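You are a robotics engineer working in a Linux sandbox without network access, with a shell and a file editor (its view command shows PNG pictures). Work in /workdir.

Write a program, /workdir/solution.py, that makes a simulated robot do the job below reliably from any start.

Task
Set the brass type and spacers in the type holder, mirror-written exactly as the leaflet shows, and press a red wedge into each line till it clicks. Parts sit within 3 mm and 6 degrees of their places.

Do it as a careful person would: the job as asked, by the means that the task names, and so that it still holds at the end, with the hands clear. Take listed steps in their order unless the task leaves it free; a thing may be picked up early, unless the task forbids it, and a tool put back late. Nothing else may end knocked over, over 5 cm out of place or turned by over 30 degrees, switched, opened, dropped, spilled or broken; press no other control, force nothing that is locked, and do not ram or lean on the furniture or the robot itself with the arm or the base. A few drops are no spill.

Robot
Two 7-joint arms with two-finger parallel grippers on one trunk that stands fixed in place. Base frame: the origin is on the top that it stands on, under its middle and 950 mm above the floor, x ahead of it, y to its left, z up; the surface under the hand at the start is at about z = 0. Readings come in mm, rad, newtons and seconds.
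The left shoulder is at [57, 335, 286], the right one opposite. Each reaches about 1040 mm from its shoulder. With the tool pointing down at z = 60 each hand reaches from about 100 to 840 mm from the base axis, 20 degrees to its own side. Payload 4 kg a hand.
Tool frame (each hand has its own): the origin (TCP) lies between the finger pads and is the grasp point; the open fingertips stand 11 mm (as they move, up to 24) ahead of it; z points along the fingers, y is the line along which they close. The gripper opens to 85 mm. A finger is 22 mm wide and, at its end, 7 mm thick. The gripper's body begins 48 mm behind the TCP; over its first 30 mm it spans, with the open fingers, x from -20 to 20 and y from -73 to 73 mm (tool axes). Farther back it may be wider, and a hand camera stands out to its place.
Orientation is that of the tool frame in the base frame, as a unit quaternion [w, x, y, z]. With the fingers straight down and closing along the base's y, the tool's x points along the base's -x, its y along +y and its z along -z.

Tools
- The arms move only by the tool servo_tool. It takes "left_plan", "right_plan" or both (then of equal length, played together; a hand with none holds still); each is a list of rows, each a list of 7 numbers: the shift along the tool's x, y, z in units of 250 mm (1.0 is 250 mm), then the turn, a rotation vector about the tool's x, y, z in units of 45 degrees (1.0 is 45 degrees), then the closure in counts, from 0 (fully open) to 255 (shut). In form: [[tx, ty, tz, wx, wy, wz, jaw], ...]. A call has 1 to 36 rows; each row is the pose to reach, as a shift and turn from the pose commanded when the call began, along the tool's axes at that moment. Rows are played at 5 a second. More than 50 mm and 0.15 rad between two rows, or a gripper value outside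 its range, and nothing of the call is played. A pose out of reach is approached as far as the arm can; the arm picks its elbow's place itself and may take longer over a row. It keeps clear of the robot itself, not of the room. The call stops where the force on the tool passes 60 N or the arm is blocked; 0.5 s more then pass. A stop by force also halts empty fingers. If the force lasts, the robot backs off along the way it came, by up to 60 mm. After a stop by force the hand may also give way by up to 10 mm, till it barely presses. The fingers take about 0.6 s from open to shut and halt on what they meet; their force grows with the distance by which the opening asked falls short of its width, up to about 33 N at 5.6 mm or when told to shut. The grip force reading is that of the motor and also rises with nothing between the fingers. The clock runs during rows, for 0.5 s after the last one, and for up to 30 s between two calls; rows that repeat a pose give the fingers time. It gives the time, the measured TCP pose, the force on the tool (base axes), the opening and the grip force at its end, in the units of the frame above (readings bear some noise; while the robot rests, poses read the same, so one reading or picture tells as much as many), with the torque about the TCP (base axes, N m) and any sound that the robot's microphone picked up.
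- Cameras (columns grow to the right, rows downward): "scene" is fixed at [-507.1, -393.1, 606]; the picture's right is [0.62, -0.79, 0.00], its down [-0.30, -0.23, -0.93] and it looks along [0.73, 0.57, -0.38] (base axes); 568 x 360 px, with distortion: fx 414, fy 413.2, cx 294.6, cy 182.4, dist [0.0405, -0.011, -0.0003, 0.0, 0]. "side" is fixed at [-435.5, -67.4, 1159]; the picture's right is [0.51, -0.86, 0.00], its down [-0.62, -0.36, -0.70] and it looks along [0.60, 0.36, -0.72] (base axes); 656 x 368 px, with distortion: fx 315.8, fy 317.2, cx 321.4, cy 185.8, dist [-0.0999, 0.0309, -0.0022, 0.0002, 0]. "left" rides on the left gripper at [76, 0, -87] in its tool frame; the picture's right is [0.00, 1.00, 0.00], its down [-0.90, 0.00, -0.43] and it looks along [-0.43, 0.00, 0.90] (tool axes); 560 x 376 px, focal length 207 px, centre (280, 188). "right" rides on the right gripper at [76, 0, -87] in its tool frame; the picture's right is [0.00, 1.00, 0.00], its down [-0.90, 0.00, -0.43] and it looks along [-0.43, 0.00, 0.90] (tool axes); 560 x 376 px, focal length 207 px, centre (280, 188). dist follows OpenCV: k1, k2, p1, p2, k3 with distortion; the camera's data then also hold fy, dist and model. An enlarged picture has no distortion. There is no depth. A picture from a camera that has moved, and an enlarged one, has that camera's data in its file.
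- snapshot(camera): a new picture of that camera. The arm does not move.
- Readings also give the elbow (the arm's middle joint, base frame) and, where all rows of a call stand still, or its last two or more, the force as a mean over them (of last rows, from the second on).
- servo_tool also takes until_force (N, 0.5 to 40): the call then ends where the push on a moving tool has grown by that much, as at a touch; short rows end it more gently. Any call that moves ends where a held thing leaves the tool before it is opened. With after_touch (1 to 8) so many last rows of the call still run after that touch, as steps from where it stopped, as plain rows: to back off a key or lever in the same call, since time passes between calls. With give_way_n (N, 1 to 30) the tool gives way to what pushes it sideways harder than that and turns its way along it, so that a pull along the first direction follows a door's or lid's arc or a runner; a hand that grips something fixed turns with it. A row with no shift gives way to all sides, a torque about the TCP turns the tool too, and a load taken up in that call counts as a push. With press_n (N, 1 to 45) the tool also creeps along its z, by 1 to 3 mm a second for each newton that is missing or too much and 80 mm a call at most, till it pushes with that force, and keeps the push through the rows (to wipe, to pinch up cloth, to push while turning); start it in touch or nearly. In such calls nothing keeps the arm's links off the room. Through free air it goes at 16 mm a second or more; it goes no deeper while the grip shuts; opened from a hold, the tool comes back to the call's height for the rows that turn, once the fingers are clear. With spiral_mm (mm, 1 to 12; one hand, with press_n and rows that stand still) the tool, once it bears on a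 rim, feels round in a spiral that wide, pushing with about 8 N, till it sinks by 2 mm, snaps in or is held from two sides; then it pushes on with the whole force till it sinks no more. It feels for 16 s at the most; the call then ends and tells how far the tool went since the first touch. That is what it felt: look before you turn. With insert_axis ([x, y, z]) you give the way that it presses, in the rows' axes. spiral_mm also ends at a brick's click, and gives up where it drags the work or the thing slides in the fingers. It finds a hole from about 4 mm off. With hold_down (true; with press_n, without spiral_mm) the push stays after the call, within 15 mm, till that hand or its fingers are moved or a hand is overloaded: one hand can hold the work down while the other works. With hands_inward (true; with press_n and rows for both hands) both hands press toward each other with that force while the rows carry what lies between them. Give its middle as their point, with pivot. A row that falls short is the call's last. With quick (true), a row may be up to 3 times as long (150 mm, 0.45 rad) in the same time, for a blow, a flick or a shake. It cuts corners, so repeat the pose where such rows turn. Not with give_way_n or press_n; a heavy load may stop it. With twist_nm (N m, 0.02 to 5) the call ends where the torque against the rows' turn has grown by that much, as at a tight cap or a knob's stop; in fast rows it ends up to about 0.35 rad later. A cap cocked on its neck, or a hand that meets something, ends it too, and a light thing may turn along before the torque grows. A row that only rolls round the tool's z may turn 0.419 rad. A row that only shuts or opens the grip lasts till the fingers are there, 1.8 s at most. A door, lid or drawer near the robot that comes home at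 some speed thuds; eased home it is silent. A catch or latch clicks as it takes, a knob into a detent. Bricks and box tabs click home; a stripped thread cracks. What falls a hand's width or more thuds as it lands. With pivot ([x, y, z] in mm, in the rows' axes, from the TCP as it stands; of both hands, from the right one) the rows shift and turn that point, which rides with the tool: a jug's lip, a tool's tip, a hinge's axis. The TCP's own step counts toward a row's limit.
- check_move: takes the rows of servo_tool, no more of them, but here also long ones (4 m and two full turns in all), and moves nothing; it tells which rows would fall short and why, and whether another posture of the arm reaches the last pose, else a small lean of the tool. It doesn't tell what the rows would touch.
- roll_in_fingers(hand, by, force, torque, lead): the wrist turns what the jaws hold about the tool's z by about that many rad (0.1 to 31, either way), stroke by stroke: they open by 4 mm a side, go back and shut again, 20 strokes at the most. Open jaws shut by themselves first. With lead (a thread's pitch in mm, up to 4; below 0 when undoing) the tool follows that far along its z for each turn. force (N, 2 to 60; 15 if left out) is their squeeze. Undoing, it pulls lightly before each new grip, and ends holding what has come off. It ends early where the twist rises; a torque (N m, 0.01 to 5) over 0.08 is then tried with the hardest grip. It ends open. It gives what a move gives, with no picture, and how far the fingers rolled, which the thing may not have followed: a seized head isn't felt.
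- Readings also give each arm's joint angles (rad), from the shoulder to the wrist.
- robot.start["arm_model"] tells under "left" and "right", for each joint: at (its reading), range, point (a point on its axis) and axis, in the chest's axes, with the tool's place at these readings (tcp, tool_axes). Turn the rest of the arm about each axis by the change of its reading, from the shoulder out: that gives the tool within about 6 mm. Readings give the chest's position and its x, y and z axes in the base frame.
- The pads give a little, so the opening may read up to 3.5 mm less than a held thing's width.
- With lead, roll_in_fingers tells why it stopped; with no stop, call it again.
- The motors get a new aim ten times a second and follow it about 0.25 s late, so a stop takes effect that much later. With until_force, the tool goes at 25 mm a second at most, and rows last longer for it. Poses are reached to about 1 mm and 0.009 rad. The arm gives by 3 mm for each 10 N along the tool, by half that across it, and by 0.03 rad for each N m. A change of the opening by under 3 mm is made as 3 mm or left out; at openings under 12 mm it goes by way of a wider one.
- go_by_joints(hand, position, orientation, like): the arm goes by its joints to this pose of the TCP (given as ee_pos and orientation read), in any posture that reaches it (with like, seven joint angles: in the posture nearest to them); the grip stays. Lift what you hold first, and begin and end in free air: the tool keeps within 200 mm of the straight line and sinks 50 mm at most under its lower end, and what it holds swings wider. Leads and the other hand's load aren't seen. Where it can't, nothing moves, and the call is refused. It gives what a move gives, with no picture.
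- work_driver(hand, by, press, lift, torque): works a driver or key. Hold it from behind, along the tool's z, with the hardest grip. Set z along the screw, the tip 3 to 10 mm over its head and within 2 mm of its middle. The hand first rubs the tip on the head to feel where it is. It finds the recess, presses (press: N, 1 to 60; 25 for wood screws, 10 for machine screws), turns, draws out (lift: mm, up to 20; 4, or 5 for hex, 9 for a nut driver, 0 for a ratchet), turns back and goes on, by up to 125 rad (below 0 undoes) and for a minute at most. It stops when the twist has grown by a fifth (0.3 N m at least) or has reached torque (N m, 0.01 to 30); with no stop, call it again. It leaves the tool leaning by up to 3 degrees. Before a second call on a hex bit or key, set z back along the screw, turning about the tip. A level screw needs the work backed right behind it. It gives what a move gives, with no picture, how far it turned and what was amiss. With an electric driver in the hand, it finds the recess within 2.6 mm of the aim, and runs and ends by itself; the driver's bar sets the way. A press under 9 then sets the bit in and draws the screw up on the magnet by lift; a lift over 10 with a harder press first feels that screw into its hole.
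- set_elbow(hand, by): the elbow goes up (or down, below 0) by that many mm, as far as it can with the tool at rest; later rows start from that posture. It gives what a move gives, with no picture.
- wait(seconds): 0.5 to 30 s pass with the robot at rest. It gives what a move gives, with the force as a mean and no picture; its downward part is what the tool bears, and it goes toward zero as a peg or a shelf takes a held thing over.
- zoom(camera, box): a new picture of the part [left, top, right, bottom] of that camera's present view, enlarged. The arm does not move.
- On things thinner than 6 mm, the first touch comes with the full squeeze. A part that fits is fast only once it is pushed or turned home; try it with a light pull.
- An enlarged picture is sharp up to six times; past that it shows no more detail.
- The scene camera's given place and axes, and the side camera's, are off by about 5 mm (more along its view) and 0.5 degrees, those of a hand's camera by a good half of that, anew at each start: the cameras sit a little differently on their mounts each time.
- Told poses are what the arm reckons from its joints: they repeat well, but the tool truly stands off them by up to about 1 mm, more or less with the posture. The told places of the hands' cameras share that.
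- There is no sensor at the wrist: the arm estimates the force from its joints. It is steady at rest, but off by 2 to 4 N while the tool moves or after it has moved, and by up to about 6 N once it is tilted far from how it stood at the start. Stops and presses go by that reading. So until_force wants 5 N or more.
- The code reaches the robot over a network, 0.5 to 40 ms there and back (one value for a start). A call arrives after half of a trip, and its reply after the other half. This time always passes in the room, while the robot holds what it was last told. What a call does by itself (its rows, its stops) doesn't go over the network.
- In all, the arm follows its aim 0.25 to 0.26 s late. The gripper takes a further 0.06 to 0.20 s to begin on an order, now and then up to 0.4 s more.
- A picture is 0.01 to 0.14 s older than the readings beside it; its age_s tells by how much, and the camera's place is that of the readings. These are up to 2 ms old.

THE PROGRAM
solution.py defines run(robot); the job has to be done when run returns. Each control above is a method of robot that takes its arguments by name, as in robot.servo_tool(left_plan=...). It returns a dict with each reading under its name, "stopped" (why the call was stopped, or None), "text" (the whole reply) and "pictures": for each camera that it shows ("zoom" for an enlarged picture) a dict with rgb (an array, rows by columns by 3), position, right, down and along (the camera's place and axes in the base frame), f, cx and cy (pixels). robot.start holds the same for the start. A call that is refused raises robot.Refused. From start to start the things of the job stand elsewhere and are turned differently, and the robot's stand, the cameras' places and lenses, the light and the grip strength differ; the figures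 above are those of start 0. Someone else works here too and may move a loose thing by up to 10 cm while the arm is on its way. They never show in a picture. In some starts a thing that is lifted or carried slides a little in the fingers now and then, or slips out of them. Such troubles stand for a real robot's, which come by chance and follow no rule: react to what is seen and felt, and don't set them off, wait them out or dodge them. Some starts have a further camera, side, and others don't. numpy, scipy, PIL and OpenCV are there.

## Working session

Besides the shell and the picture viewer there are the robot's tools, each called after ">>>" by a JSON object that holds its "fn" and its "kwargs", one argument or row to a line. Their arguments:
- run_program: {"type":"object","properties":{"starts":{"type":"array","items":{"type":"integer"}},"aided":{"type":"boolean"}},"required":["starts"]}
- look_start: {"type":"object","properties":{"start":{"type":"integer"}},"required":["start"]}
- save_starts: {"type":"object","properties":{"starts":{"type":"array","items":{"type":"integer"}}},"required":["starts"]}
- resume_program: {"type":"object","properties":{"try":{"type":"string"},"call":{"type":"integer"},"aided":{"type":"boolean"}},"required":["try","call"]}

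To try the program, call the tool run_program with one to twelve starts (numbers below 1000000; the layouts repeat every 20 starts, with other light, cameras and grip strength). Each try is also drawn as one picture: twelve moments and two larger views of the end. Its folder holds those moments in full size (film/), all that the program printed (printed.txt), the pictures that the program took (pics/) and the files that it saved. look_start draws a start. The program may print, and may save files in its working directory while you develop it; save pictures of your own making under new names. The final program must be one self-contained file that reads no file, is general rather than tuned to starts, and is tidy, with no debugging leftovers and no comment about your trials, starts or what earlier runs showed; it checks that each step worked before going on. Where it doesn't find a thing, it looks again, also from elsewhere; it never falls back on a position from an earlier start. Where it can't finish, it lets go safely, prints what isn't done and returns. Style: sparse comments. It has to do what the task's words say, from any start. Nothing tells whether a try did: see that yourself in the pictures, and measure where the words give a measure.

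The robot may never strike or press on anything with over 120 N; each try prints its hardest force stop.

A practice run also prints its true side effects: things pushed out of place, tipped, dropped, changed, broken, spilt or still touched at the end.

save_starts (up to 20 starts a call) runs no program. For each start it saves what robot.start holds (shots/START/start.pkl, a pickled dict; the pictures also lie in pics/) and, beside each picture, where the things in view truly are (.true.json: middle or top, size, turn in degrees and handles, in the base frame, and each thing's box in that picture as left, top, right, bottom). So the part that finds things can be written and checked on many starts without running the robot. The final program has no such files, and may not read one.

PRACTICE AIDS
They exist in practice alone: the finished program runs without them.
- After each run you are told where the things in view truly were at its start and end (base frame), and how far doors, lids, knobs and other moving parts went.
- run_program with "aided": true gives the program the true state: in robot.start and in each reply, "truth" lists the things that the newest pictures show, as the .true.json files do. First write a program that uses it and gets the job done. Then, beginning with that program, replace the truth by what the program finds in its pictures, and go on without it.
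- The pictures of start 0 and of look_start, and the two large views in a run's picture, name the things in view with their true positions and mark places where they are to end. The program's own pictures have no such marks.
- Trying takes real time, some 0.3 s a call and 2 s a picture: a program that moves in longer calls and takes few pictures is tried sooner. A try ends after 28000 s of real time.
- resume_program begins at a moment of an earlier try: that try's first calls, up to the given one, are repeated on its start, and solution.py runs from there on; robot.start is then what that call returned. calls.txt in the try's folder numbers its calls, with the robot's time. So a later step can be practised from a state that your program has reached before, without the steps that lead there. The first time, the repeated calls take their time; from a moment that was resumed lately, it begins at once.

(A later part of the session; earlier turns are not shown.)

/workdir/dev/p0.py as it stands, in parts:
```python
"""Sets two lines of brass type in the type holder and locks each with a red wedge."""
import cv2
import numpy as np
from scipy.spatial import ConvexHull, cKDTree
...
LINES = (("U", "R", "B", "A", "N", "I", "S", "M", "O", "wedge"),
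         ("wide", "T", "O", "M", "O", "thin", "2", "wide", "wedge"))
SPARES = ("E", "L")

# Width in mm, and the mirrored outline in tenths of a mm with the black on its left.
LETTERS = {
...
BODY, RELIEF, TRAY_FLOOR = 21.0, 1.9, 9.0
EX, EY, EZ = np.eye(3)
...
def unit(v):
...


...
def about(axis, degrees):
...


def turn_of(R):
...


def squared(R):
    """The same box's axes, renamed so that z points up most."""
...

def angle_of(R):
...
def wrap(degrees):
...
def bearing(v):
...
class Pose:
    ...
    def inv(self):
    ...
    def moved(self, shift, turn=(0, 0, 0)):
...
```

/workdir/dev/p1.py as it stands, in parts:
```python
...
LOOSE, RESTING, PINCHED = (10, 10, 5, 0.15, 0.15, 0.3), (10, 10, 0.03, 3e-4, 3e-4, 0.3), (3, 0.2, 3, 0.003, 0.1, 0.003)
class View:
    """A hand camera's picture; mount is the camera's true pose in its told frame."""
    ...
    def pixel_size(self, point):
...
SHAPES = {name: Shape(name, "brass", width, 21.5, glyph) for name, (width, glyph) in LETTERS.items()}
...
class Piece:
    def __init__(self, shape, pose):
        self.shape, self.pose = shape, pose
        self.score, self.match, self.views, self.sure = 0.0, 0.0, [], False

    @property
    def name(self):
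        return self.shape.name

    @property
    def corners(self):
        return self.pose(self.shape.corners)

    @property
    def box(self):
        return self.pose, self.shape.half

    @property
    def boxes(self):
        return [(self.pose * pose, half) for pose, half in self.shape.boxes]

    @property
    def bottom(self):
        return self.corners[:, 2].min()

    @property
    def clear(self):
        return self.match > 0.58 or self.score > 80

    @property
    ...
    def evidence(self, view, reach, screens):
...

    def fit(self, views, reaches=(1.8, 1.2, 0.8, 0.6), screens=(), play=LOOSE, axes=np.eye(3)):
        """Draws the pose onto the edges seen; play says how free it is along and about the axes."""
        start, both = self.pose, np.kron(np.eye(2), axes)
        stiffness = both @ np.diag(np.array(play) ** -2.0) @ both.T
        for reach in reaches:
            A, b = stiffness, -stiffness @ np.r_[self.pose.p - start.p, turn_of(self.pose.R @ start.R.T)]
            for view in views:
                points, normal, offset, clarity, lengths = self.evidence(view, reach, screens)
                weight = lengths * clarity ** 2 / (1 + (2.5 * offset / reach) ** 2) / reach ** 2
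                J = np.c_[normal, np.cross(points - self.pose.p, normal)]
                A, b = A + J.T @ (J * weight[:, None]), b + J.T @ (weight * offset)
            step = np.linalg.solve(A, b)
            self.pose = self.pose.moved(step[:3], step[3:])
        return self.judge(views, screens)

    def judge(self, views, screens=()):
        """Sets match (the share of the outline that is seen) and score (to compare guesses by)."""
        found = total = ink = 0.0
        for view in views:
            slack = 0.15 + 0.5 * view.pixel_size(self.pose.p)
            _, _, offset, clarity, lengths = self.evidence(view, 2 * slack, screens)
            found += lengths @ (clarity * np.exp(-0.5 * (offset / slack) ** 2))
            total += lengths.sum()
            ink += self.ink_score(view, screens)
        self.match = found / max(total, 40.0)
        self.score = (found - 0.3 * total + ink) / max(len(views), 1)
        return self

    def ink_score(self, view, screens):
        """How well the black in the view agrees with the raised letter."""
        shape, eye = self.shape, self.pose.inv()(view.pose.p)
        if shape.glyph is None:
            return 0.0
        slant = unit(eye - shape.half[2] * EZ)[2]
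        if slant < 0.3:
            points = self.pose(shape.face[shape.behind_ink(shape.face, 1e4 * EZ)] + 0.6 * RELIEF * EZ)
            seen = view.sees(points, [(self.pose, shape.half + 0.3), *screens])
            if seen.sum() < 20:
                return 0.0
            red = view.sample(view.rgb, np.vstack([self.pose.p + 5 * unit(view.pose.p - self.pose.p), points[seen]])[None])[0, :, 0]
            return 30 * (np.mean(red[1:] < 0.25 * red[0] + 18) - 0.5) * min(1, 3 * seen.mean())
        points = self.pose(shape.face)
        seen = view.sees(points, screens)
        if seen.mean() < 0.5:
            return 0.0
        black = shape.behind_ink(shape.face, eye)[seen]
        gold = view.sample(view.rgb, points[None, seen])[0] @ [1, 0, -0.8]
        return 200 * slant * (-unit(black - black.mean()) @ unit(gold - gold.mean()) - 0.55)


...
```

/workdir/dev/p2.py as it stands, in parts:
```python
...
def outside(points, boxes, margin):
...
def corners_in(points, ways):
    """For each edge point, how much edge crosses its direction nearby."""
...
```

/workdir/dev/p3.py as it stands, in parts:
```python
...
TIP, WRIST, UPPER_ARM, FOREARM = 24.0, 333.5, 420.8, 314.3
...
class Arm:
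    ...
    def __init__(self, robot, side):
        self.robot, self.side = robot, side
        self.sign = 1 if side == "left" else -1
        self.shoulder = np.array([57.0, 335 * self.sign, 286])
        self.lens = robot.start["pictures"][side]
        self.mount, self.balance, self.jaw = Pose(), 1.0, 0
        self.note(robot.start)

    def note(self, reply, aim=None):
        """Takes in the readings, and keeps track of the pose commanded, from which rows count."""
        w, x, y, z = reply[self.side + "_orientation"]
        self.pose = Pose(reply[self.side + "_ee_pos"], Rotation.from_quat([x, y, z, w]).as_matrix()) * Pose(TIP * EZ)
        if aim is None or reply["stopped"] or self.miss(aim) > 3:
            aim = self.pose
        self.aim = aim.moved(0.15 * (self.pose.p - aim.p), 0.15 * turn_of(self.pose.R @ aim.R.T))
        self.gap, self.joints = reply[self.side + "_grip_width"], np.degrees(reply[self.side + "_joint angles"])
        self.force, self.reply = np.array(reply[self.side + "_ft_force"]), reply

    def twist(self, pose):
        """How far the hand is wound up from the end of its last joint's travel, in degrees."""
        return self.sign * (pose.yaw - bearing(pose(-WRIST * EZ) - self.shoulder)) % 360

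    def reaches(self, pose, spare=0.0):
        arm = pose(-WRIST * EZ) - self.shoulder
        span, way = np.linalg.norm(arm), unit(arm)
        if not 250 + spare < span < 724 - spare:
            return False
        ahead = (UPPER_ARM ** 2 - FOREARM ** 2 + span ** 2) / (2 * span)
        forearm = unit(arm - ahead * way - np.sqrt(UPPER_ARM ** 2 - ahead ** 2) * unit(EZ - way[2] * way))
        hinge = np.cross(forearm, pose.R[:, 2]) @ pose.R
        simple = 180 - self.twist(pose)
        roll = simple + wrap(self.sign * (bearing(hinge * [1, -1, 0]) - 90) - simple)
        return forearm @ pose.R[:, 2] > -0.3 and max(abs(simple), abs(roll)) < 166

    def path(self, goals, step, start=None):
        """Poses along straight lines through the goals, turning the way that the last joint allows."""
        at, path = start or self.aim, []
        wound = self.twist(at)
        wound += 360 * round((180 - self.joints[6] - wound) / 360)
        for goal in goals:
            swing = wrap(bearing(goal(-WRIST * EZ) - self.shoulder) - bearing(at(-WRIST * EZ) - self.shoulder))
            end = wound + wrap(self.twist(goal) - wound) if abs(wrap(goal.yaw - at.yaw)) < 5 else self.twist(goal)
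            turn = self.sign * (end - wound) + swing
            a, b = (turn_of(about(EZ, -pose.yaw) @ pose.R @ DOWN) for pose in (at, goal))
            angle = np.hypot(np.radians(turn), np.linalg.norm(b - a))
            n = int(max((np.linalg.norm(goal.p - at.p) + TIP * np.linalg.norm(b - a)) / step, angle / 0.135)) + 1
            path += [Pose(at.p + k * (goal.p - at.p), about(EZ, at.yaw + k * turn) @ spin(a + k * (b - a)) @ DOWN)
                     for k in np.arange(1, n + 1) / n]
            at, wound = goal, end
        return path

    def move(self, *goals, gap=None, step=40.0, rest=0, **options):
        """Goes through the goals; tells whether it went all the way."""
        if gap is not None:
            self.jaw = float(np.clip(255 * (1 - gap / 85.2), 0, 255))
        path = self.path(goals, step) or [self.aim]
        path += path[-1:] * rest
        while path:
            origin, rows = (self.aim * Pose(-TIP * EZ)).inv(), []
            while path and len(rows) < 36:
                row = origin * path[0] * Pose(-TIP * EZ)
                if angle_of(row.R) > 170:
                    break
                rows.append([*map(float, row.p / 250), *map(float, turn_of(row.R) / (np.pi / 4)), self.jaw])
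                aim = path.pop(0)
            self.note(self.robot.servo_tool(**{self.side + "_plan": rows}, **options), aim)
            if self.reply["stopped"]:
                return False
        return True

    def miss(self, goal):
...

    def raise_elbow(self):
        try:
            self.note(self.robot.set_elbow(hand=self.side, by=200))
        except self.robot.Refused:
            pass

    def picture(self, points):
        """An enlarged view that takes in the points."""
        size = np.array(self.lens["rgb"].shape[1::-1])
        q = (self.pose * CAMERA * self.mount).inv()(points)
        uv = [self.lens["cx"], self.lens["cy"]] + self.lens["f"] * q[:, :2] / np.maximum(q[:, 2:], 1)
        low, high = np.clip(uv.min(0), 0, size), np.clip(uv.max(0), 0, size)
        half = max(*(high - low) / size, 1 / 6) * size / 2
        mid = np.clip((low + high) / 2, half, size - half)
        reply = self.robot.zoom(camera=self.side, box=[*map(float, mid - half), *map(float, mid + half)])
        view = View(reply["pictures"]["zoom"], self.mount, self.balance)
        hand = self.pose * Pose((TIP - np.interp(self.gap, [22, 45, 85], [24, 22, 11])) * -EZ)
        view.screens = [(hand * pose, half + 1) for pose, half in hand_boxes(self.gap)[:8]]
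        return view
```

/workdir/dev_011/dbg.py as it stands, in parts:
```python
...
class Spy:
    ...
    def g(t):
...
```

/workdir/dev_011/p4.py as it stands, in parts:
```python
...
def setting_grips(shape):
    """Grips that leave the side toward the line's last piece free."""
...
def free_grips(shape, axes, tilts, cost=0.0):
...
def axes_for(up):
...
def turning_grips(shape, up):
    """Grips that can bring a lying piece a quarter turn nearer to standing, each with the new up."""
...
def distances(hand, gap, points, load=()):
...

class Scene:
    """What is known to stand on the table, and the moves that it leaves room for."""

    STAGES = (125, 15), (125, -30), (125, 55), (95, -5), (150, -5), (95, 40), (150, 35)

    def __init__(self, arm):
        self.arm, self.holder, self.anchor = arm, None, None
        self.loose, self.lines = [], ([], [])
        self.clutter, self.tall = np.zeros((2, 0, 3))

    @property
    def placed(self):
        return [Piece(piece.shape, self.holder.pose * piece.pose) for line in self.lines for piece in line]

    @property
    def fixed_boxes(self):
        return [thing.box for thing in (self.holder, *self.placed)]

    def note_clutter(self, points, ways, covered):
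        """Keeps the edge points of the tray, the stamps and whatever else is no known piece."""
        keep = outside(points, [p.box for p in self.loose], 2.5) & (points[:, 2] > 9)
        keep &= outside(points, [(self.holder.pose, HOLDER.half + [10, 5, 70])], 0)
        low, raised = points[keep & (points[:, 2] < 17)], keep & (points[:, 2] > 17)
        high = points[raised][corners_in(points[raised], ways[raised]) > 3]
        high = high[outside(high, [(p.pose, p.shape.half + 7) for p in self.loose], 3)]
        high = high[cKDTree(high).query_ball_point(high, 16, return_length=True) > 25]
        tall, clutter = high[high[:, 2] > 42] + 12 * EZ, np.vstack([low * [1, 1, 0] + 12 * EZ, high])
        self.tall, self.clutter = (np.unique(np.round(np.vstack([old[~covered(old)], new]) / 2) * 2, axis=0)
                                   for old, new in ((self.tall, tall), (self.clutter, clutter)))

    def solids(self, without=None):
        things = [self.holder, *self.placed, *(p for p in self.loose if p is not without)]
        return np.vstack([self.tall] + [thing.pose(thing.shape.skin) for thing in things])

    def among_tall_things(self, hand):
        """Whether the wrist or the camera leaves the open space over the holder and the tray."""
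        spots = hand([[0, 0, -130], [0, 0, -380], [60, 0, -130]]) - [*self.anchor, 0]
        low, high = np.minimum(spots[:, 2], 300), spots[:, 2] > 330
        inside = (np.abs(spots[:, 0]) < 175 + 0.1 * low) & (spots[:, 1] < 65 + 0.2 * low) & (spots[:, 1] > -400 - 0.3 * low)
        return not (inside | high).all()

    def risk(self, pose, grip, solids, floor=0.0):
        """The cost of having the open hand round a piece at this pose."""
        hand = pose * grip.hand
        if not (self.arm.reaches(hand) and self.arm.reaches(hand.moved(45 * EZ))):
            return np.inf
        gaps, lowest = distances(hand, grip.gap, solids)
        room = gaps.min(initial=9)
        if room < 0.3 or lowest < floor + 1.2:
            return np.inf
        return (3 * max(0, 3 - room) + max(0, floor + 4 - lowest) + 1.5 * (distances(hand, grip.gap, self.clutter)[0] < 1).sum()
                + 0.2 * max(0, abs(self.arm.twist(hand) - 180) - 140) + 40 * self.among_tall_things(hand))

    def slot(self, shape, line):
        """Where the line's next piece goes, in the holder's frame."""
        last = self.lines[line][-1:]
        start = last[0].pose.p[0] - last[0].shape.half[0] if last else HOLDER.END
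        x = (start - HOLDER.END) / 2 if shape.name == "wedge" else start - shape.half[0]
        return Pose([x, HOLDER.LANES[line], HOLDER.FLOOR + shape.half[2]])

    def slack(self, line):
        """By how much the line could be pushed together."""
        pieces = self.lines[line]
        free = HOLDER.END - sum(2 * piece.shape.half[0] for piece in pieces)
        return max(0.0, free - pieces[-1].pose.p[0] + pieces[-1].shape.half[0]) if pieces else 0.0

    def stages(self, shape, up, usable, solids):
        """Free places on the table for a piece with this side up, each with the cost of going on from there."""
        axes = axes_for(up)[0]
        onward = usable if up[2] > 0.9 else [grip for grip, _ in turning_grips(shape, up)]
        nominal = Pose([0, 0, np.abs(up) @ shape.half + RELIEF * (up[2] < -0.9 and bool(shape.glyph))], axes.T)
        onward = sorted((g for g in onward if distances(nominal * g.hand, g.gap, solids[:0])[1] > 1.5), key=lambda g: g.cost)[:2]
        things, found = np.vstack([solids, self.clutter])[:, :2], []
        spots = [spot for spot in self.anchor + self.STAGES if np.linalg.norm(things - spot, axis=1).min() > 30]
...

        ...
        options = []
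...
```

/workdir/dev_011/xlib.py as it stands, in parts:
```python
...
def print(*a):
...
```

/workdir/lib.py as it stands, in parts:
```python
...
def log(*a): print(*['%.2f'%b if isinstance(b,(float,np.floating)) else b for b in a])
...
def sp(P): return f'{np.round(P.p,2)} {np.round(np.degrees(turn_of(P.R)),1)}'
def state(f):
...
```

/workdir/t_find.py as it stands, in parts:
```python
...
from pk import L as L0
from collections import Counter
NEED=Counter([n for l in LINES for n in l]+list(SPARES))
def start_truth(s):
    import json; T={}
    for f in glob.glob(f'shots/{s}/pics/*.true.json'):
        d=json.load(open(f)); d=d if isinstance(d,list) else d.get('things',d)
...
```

```bash
cd /workdir; python - <<'E'
s=open('/workdir/dev/p1.py').read()
old=s[s.index('    def judge(self, views, screens=()):'):s.index('    def ink_score')]
new='''    def judge(self, views, screens=(), across=None):
        """Sets match (the share of the outline seen, or of the part across an axis) and score (to rank guesses by)."""
        found = total = ink = 0.0
        for view in views:
            slack = 0.15 + 0.5 * view.pixel_size(self.pose.p)
            _, normal, offset, clarity, lengths = self.evidence(view, 2 * slack, screens)
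            if across is not None:
                lengths = 2 * lengths * (np.abs(normal @ across) > 0.5)
            found += lengths @ (clarity * np.exp(-0.5 * (offset / slack) ** 2))
            total += lengths.sum()
            ink += self.ink_score(view, screens)
        self.match = found / max(total, 40.0)
        self.score = (found - 0.3 * total + ink) / max(len(views), 1)
        return self

'''
s=s.replace(old,new)
s=s.replace('''    def fit(self, views, reaches=(1.8, 1.2, 0.8, 0.6), screens=(), play=LOOSE, axes=np.eye(3)):''','''    def fit(self, views, reaches=(3, 2, 1.2, 0.8, 0.6), screens=(), play=LOOSE, axes=np.eye(3)):''')
open('/workdir/dev/p1.py','w').write(s)

s=open('/workdir/dev/p3.py').read()
old=s[s.index('    def note(self, reply, aim=None):'):s.index('    def path(self')]
new='''    def note(self, reply, aim=None):
        """Takes in the readings, and keeps track of the pose commanded, from which rows count."""
        w, x, y, z = reply[self.side + "_orientation"]
        self.pose = Pose(reply[self.side + "_ee_pos"], Rotation.from_quat([x, y, z, w]).as_matrix()) * Pose(TIP * EZ)
        if aim is None or reply["stopped"] or self.miss(aim) > 3:
            aim = self.pose
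        self.aim = aim.moved(0.15 * (self.pose.p - aim.p), 0.15 * turn_of(self.pose.R @ aim.R.T))
        self.gap, self.joints = reply[self.side + "_grip_width"], np.degrees(reply[self.side + "_joint angles"])
        self.elbow, self.stopped = reply[self.side + "_elbow"], reply.get("stopped")
        self.listen(reply)
        self.force = np.array(reply[self.side + "_ft_force"])

    def listen(self, reply):
        sounds = [line for line in reply.get("text", "").splitlines() if line.startswith("heard")]
        self.clicked |= any("snap" in sound or "click" in sound for sound in sounds)

    def twist(self, pose):
        """How far the hand is wound up from the end of its last joint's travel, in degrees."""
        return self.sign * (pose.yaw - bearing(pose(-WRIST * EZ) - self.shoulder)) % 360

    def highest_elbow(self, pose):
        arm = pose(-WRIST * EZ) - self.shoulder
        span, way = np.linalg.norm(arm), unit(arm)
        ahead = min((UPPER_ARM ** 2 - FOREARM ** 2 + span ** 2) / (2 * span), UPPER_ARM)
        return self.shoulder + ahead * way + np.sqrt(UPPER_ARM ** 2 - ahead ** 2) * unit(EZ - way[2] * way)

    def strain(self, pose, spare=0.0):
        """How awkward a pose is for the arm; endless if it is out of reach."""
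        wrist = pose(-WRIST * EZ)
        forearm = unit(wrist - self.highest_elbow(pose))
        hinge, bend = np.cross(forearm, pose.R[:, 2]) @ pose.R, np.degrees(np.arccos(forearm @ pose.R[:, 2]))
        simple = 180 - self.twist(pose)
        roll = max(abs(simple), abs(simple + wrap(self.sign * (bearing(hinge * [1, -1, 0]) - 90) - simple)))
        if not 250 + spare < np.linalg.norm(wrist - self.shoulder) < 724 - spare or bend > 107 or roll > 166:
            return np.inf
        return 0.08 * max(0, roll - 90) + 0.2 * max(0, roll - 140) + 0.5 * max(0, 22 - bend)

    def reaches(self, pose, spare=0.0):
        return self.strain(pose, spare) < np.inf

'''
s=s.replace(old,new)
s=s.replace("self.mount, self.balance, self.jaw = Pose(), 1.0, 0","self.mount, self.balance, self.jaw, self.clicked = Pose(), 1.0, 0, False")
s=s.replace('''            if self.reply["stopped"]:
                return False
''','''            if self.stopped or self.miss(aim) > 6 and "press_n" not in options:
                return False
''')
s=s.replace('''    def raise_elbow(self):
        try:
            self.note(self.robot.set_elbow(hand=self.side, by=200))
        except self.robot.Refused:
            pass
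''','''    @property
    def wrist_flipped(self):
        return abs(self.joints[4]) > 100 or self.joints[5] < 0

    def raise_elbow(self):
        if self.highest_elbow(self.pose)[2] - self.elbow[2] > 45:
            with suppress(self.robot.Refused):
                self.note(self.robot.set_elbow(hand=self.side, by=200))

    def unwind(self, goal):
        """Goes by the joints to a goal in free air, into the plain posture with the elbow up."""
        tcp = goal * Pose(-TIP * EZ)
        x, y, z, w = Rotation.from_matrix(tcp.R).as_quat().tolist()
        like = np.radians([-bearing(tcp.p - self.shoulder), 10, 0, 95, 0, 75, 180 - self.twist(goal)])
        with suppress(self.robot.Refused):
            self.note(self.robot.go_by_joints(hand=self.side, position=tcp.p.tolist(), orientation=[w, x, y, z], like=like.tolist()))
''')
s=s.replace('''        view = View(reply["pictures"]["zoom"], self.mount, self.balance)
''','''        self.listen(reply)
        view = View(reply["pictures"]["zoom"], self.mount, self.balance)
''')
open('/workdir/dev/p3.py','w').write(s)
s=open('/workdir/dev/p0.py').read()
s=s.replace('import cv2\n','from collections import Counter\nfrom contextlib import suppress\n\nimport cv2\n')
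s=s.replace('SPARES = ("E", "L")\n','SPARES = ("E", "L")\nSTOCK = Counter(LINES[0] + LINES[1] + SPARES)\n')
open('/workdir/dev/p0.py','w').write(s)

s=open('/workdir/dev/p4.py').read()
a=s.index('class Scene')
s=s[:a]+'''class Scene:
    """What is known to stand on the table, and the moves that it leaves room for."""

    STAGES = (125, 15), (125, -30), (125, 55), (95, -5), (150, -5), (95, 40), (150, 35), (-95, -20), (-95, 30)

    def __init__(self, arm):
        self.arm, self.holder, self.anchor, self.loose = arm, None, None, []
        self.clutter, self.tall = np.zeros((2, 0, 3))

    def note_clutter(self, points, ways, covered):
        """Keeps the edge points of the tray, the stamps and whatever else is no known piece."""
        keep = outside(points, [p.box for p in self.loose if p.clear or p.sure], 2.5) & (points[:, 2] > 9)
        keep &= outside(points, [self.holder.box], [10, 5, 70]) & covered(points)
        low, raised = points[keep & (points[:, 2] < 17)], keep & (points[:, 2] > 17)
        high = points[raised][corners_in(points[raised], ways[raised]) > 3]
        high = high[outside(high, [p.box for p in self.loose if p.clear or p.sure], 10)]
        high = high[cKDTree(high).query_ball_point(high, 16, return_length=True) > 25]
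        tall, clutter = high[high[:, 2] > 42] + 12 * EZ, np.vstack([low * [1, 1, 0] + 12 * EZ, high])
        self.tall, self.clutter = (np.unique(np.round(np.vstack([old[~covered(old)], new]) / 2) * 2, axis=0)
                                   for old, new in ((self.tall, tall), (self.clutter, clutter)))

    def forget_clutter(self, piece):
        """Drops the points that turn out to be a piece's own."""
        self.clutter = self.clutter[outside(self.clutter, [piece.box], np.where(self.clutter[:, 2:] > 13, 8, 1.5))]
        self.tall = self.tall[outside(self.tall - 12 * EZ, [piece.box], 8)]

    def solids(self, without=None):
        things = [self.holder, *(p for p in self.loose if p is not without)]
        return np.vstack([self.tall] + [thing.pose(thing.shape.skin) for thing in things])

    def among_tall_things(self, hand):
        """Whether the wrist or the camera leaves the open space over the holder and the tray."""
        spots = hand([[0, 0, -130], [0, 0, -380], [60, 0, -130]]) - [*self.anchor, 0]
        low, high = np.minimum(spots[:, 2], 300), spots[:, 2] > 330
        inside = (np.abs(spots[:, 0]) < 175 + 0.1 * low) & (spots[:, 1] < 65 + 0.2 * low) & (spots[:, 1] > -400 - 0.3 * low)
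        return not (inside | high).all()

    def risk(self, pose, grip, solids, floor=0.0):
        """The cost of having the open hand round a piece at this pose."""
        hand = pose * grip.hand
        strain = max(self.arm.strain(hand), self.arm.strain(hand.moved(45 * EZ)))
        if strain == np.inf:
            return np.inf
        gaps, lowest = distances(hand, grip.gap, solids)
        room = gaps.min(initial=9)
        if room < 0.3 or lowest < floor + 1.2:
            return np.inf
        return (strain + 3 * max(0, 3 - room) + max(0, floor + 4 - lowest) + 40 * self.among_tall_things(hand)
                + 1.5 * (distances(hand, grip.gap, self.clutter)[0] < 1).sum())

    def slot(self, shape, line):
        return self.holder.pose * self.holder.shape.slot(shape, line)

    def seated(self, piece, line):
        """Whether the piece stands the right way round in the line's next place."""
        off = self.slot(piece.shape, line).inv() * piece.pose
        x, y, z = off.p
        return (min(angle_of(off.R @ twin) for twin in piece.shape.twins) < 6 and -5 < x < 3 and abs(y) < 1.5
                and -2.5 < z < (7 if piece.name == "wedge" else 1.5))

    def usable(self, grips, slot):
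        """Those of the grips that the arm can take at the slot, if possible away from the tall things."""
        grips = [grip for grip in grips if self.arm.reaches(slot * grip.hand, 3)]
        return [grip for grip in grips if not self.among_tall_things(slot * grip.hand)] or grips

    def free_spots(self, solids):
        things = np.vstack([solids, self.clutter])[:, :2]
        room = [np.linalg.norm(things - spot, axis=1).min() for spot in self.anchor + self.STAGES]
        return [self.anchor + self.STAGES[k] for k in sorted(range(len(room)), key=lambda k: -min(room[k], 30))]

    def stages(self, shape, up, usable, solids):
        """Free places on the table for a piece with this side up, each with the cost of going on from there."""
        axes = axes_for(up)[0]
        onward = usable if up[2] > 0.9 else [grip for grip, _ in turning_grips(shape, up)]
        nominal = Pose([0, 0, np.abs(up) @ shape.half + RELIEF * (up[2] < -0.9 and bool(shape.glyph))], axes.T)
        onward = sorted((g for g in onward if distances(nominal * g.hand, g.gap, solids[:0])[1] > 1.5), key=lambda g: g.cost)[:2]
        found = []
        for k, spot in enumerate(self.free_spots(solids)[:3]):
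            for yaw in range(0, 360, 15):
                pose = Pose([*spot, 0], about(EZ, yaw)) * nominal
                found.append((k + min((self.risk(pose, grip, solids) for grip in onward), default=np.inf), pose))
        return sorted((f for f in found if f[0] < np.inf), key=lambda f: f[0])

    def plan(self, piece, line, aside=False):
        """The next move for a piece: its pose, a grip, and a place on the table or None for its slot."""
        shape, solids = piece.shape, self.solids(piece)
        usable = self.usable(setting_grips(shape), self.slot(shape, line))
        options = []
        for twin in shape.twins:
            pose = piece.pose * Pose(R=twin)
            up = pose.R.T @ squared(pose.R)[:, 2]
            if up[2] < 0.9:
                options += [(25 + grip.cost + 50 * (up[2] < -0.9), pose, grip, new_up) for grip, new_up in turning_grips(shape, up)]
            elif not aside:
                options += [(grip.cost, pose, grip, None) for grip in usable]
            if twin is shape.twins[0]:
                options += [(45 + 15 * (up[2] < 0.9) + 50 * (up[2] < -0.9) + grip.cost, pose, grip, up) for axes in axes_for(up)
                            for grip in free_grips(shape, axes, (0, -15, 15, -28, 28))]
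        stages, best = {}, (np.inf, None, None, None)
        for cost, pose, grip, up in sorted(options, key=lambda option: option[0]):
            if cost >= best[0]:
                break
            cost += self.risk(pose, grip, solids, max(0.0, piece.bottom))
            if cost < best[0] and up is None:
                best = cost, pose, grip, None
            elif cost < best[0]:
                key = tuple(np.round(up))
                if key not in stages:
                    stages[key] = self.stages(shape, np.round(up), usable, solids)
                for onward, goal in stages[key]:
                    if cost + onward >= best[0]:
                        break
                    total = cost + onward + self.risk(goal, grip, solids)
                    if total < best[0]:
                        best = total, pose, grip, goal
        log('plan', piece.name, best[0], best[2] and (sp(best[2].hand), round(best[2].area), float(best[2].gap)), best[3] and sp(best[3]))
        return best[1:] if best[2] else None
'''
open('/workdir/dev/p4.py','w').write(s)
E
cat > t11.py <<'E'
from lib import *
import re
for d in sorted(glob.glob('runs/011*')):
    states=sorted(glob.glob(d+'/state_*'),key=lambda f:f[-8:]); o=[]
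    for l in open(d+'/log.txt'):
        m=re.match(r'\[(\d+) \d+\] channel (\S+)',l)
        if not m: continue
        n=int(m[1]); f=[s for s in states if int(s[-8:-4])<n][-1]; S=state(f); v=view(d,n); raw=v.raw
        H=S.holder; hand=Pose(*raw['hand']); v.screens.append((hand*Pose([0,0,5]),np.array([15,11,13.]))) if raw['gap']<23 else v.screens.append((H.pose*H.shape.slot(SHAPES['M'],len(H.shape.lines[0])//10),np.array([14,10.5,12.])))
        sc=[b for b in H.boxes[6:]]
        q=Piece(H.shape,H.pose).fit([v],screens=sc,play=RESTING); m1=q.match; m2=q.judge([v],sc,q.pose.R[:,0]).match
        b=Piece(H.shape,H.pose*Pose([-12,0,0])).fit([v],screens=sc,play=RESTING); b1=b.match; b2=b.judge([v],sc,b.pose.R[:,0]).match
        o.append((len(H.shape.pieces),m1,m2,b1,b2,*(H.pose.inv()*q.pose).p[:2]))
    o=np.array(o); print(d); 
    for sel in (o[:,0]==0,(o[:,0]>0)&(o[:,0]<10),o[:,0]>=10):
        if sel.any(): print('  ',sel.sum(),'true min',o[sel,1:3].min(0),'shifted max',o[sel,3:5].max(0),'dxy',np.abs(o[sel,5:]).max(0))
E
python t11.py
```

```text
runs/011_start13
   2 true min [0.76 0.91] shifted max [0.67 0.1 ] dxy [0.11 0.27]
   18 true min [0.7  0.45] shifted max [0.71 0.23] dxy [0.79 0.84]
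   6 true min [0.69 0.68] shifted max [0.39 0.21] dxy [0.36 0.47]
runs/011_start14
   2 true min [0.85 0.91] shifted max [0.73 0.09] dxy [0.24 0.42]
   18 true min [0.74 0.44] shifted max [0.71 0.22] dxy [0.79 0.6 ]
   6 true min [0.65 0.7 ] shifted max [0.37 0.22] dxy [0.37 0.41]
runs/011_start15
   2 true min [0.73 0.89] shifted max [0.65 0.08] dxy [0.64 0.26]
   18 true min [0.72 0.42] shifted max [0.67 0.3 ] dxy [0.49 0.4 ]
   9 true min [0.51 0.47] shifted max [0.5  0.21] dxy [0.38 0.9 ]
runs/011_start19
   2 true min [0.81 0.91] shifted max [0.69 0.09] dxy [0.92 0.17]
   18 true min [0.71 0.61] shifted max [0.68 0.25] dxy [0.62 0.39]
   13 true min [0.47 0.46] shifted max [0.52 0.27] dxy [0.54 1.27]
runs/011_start2
   2 true min [0.74 0.91] shifted max [0.69 0.11] dxy [0.65 0.23]
   2 true min [0.74 0.6 ] shifted max [0.7  0.23] dxy [0.4  0.32]
runs/011_start8
   2 true min [0.85 0.89] shifted max [0.72 0.1 ] dxy [0.3 0.2]
   4 true min [0.79 0.7 ] shifted max [0.69 0.24] dxy [0.38 0.53]
```

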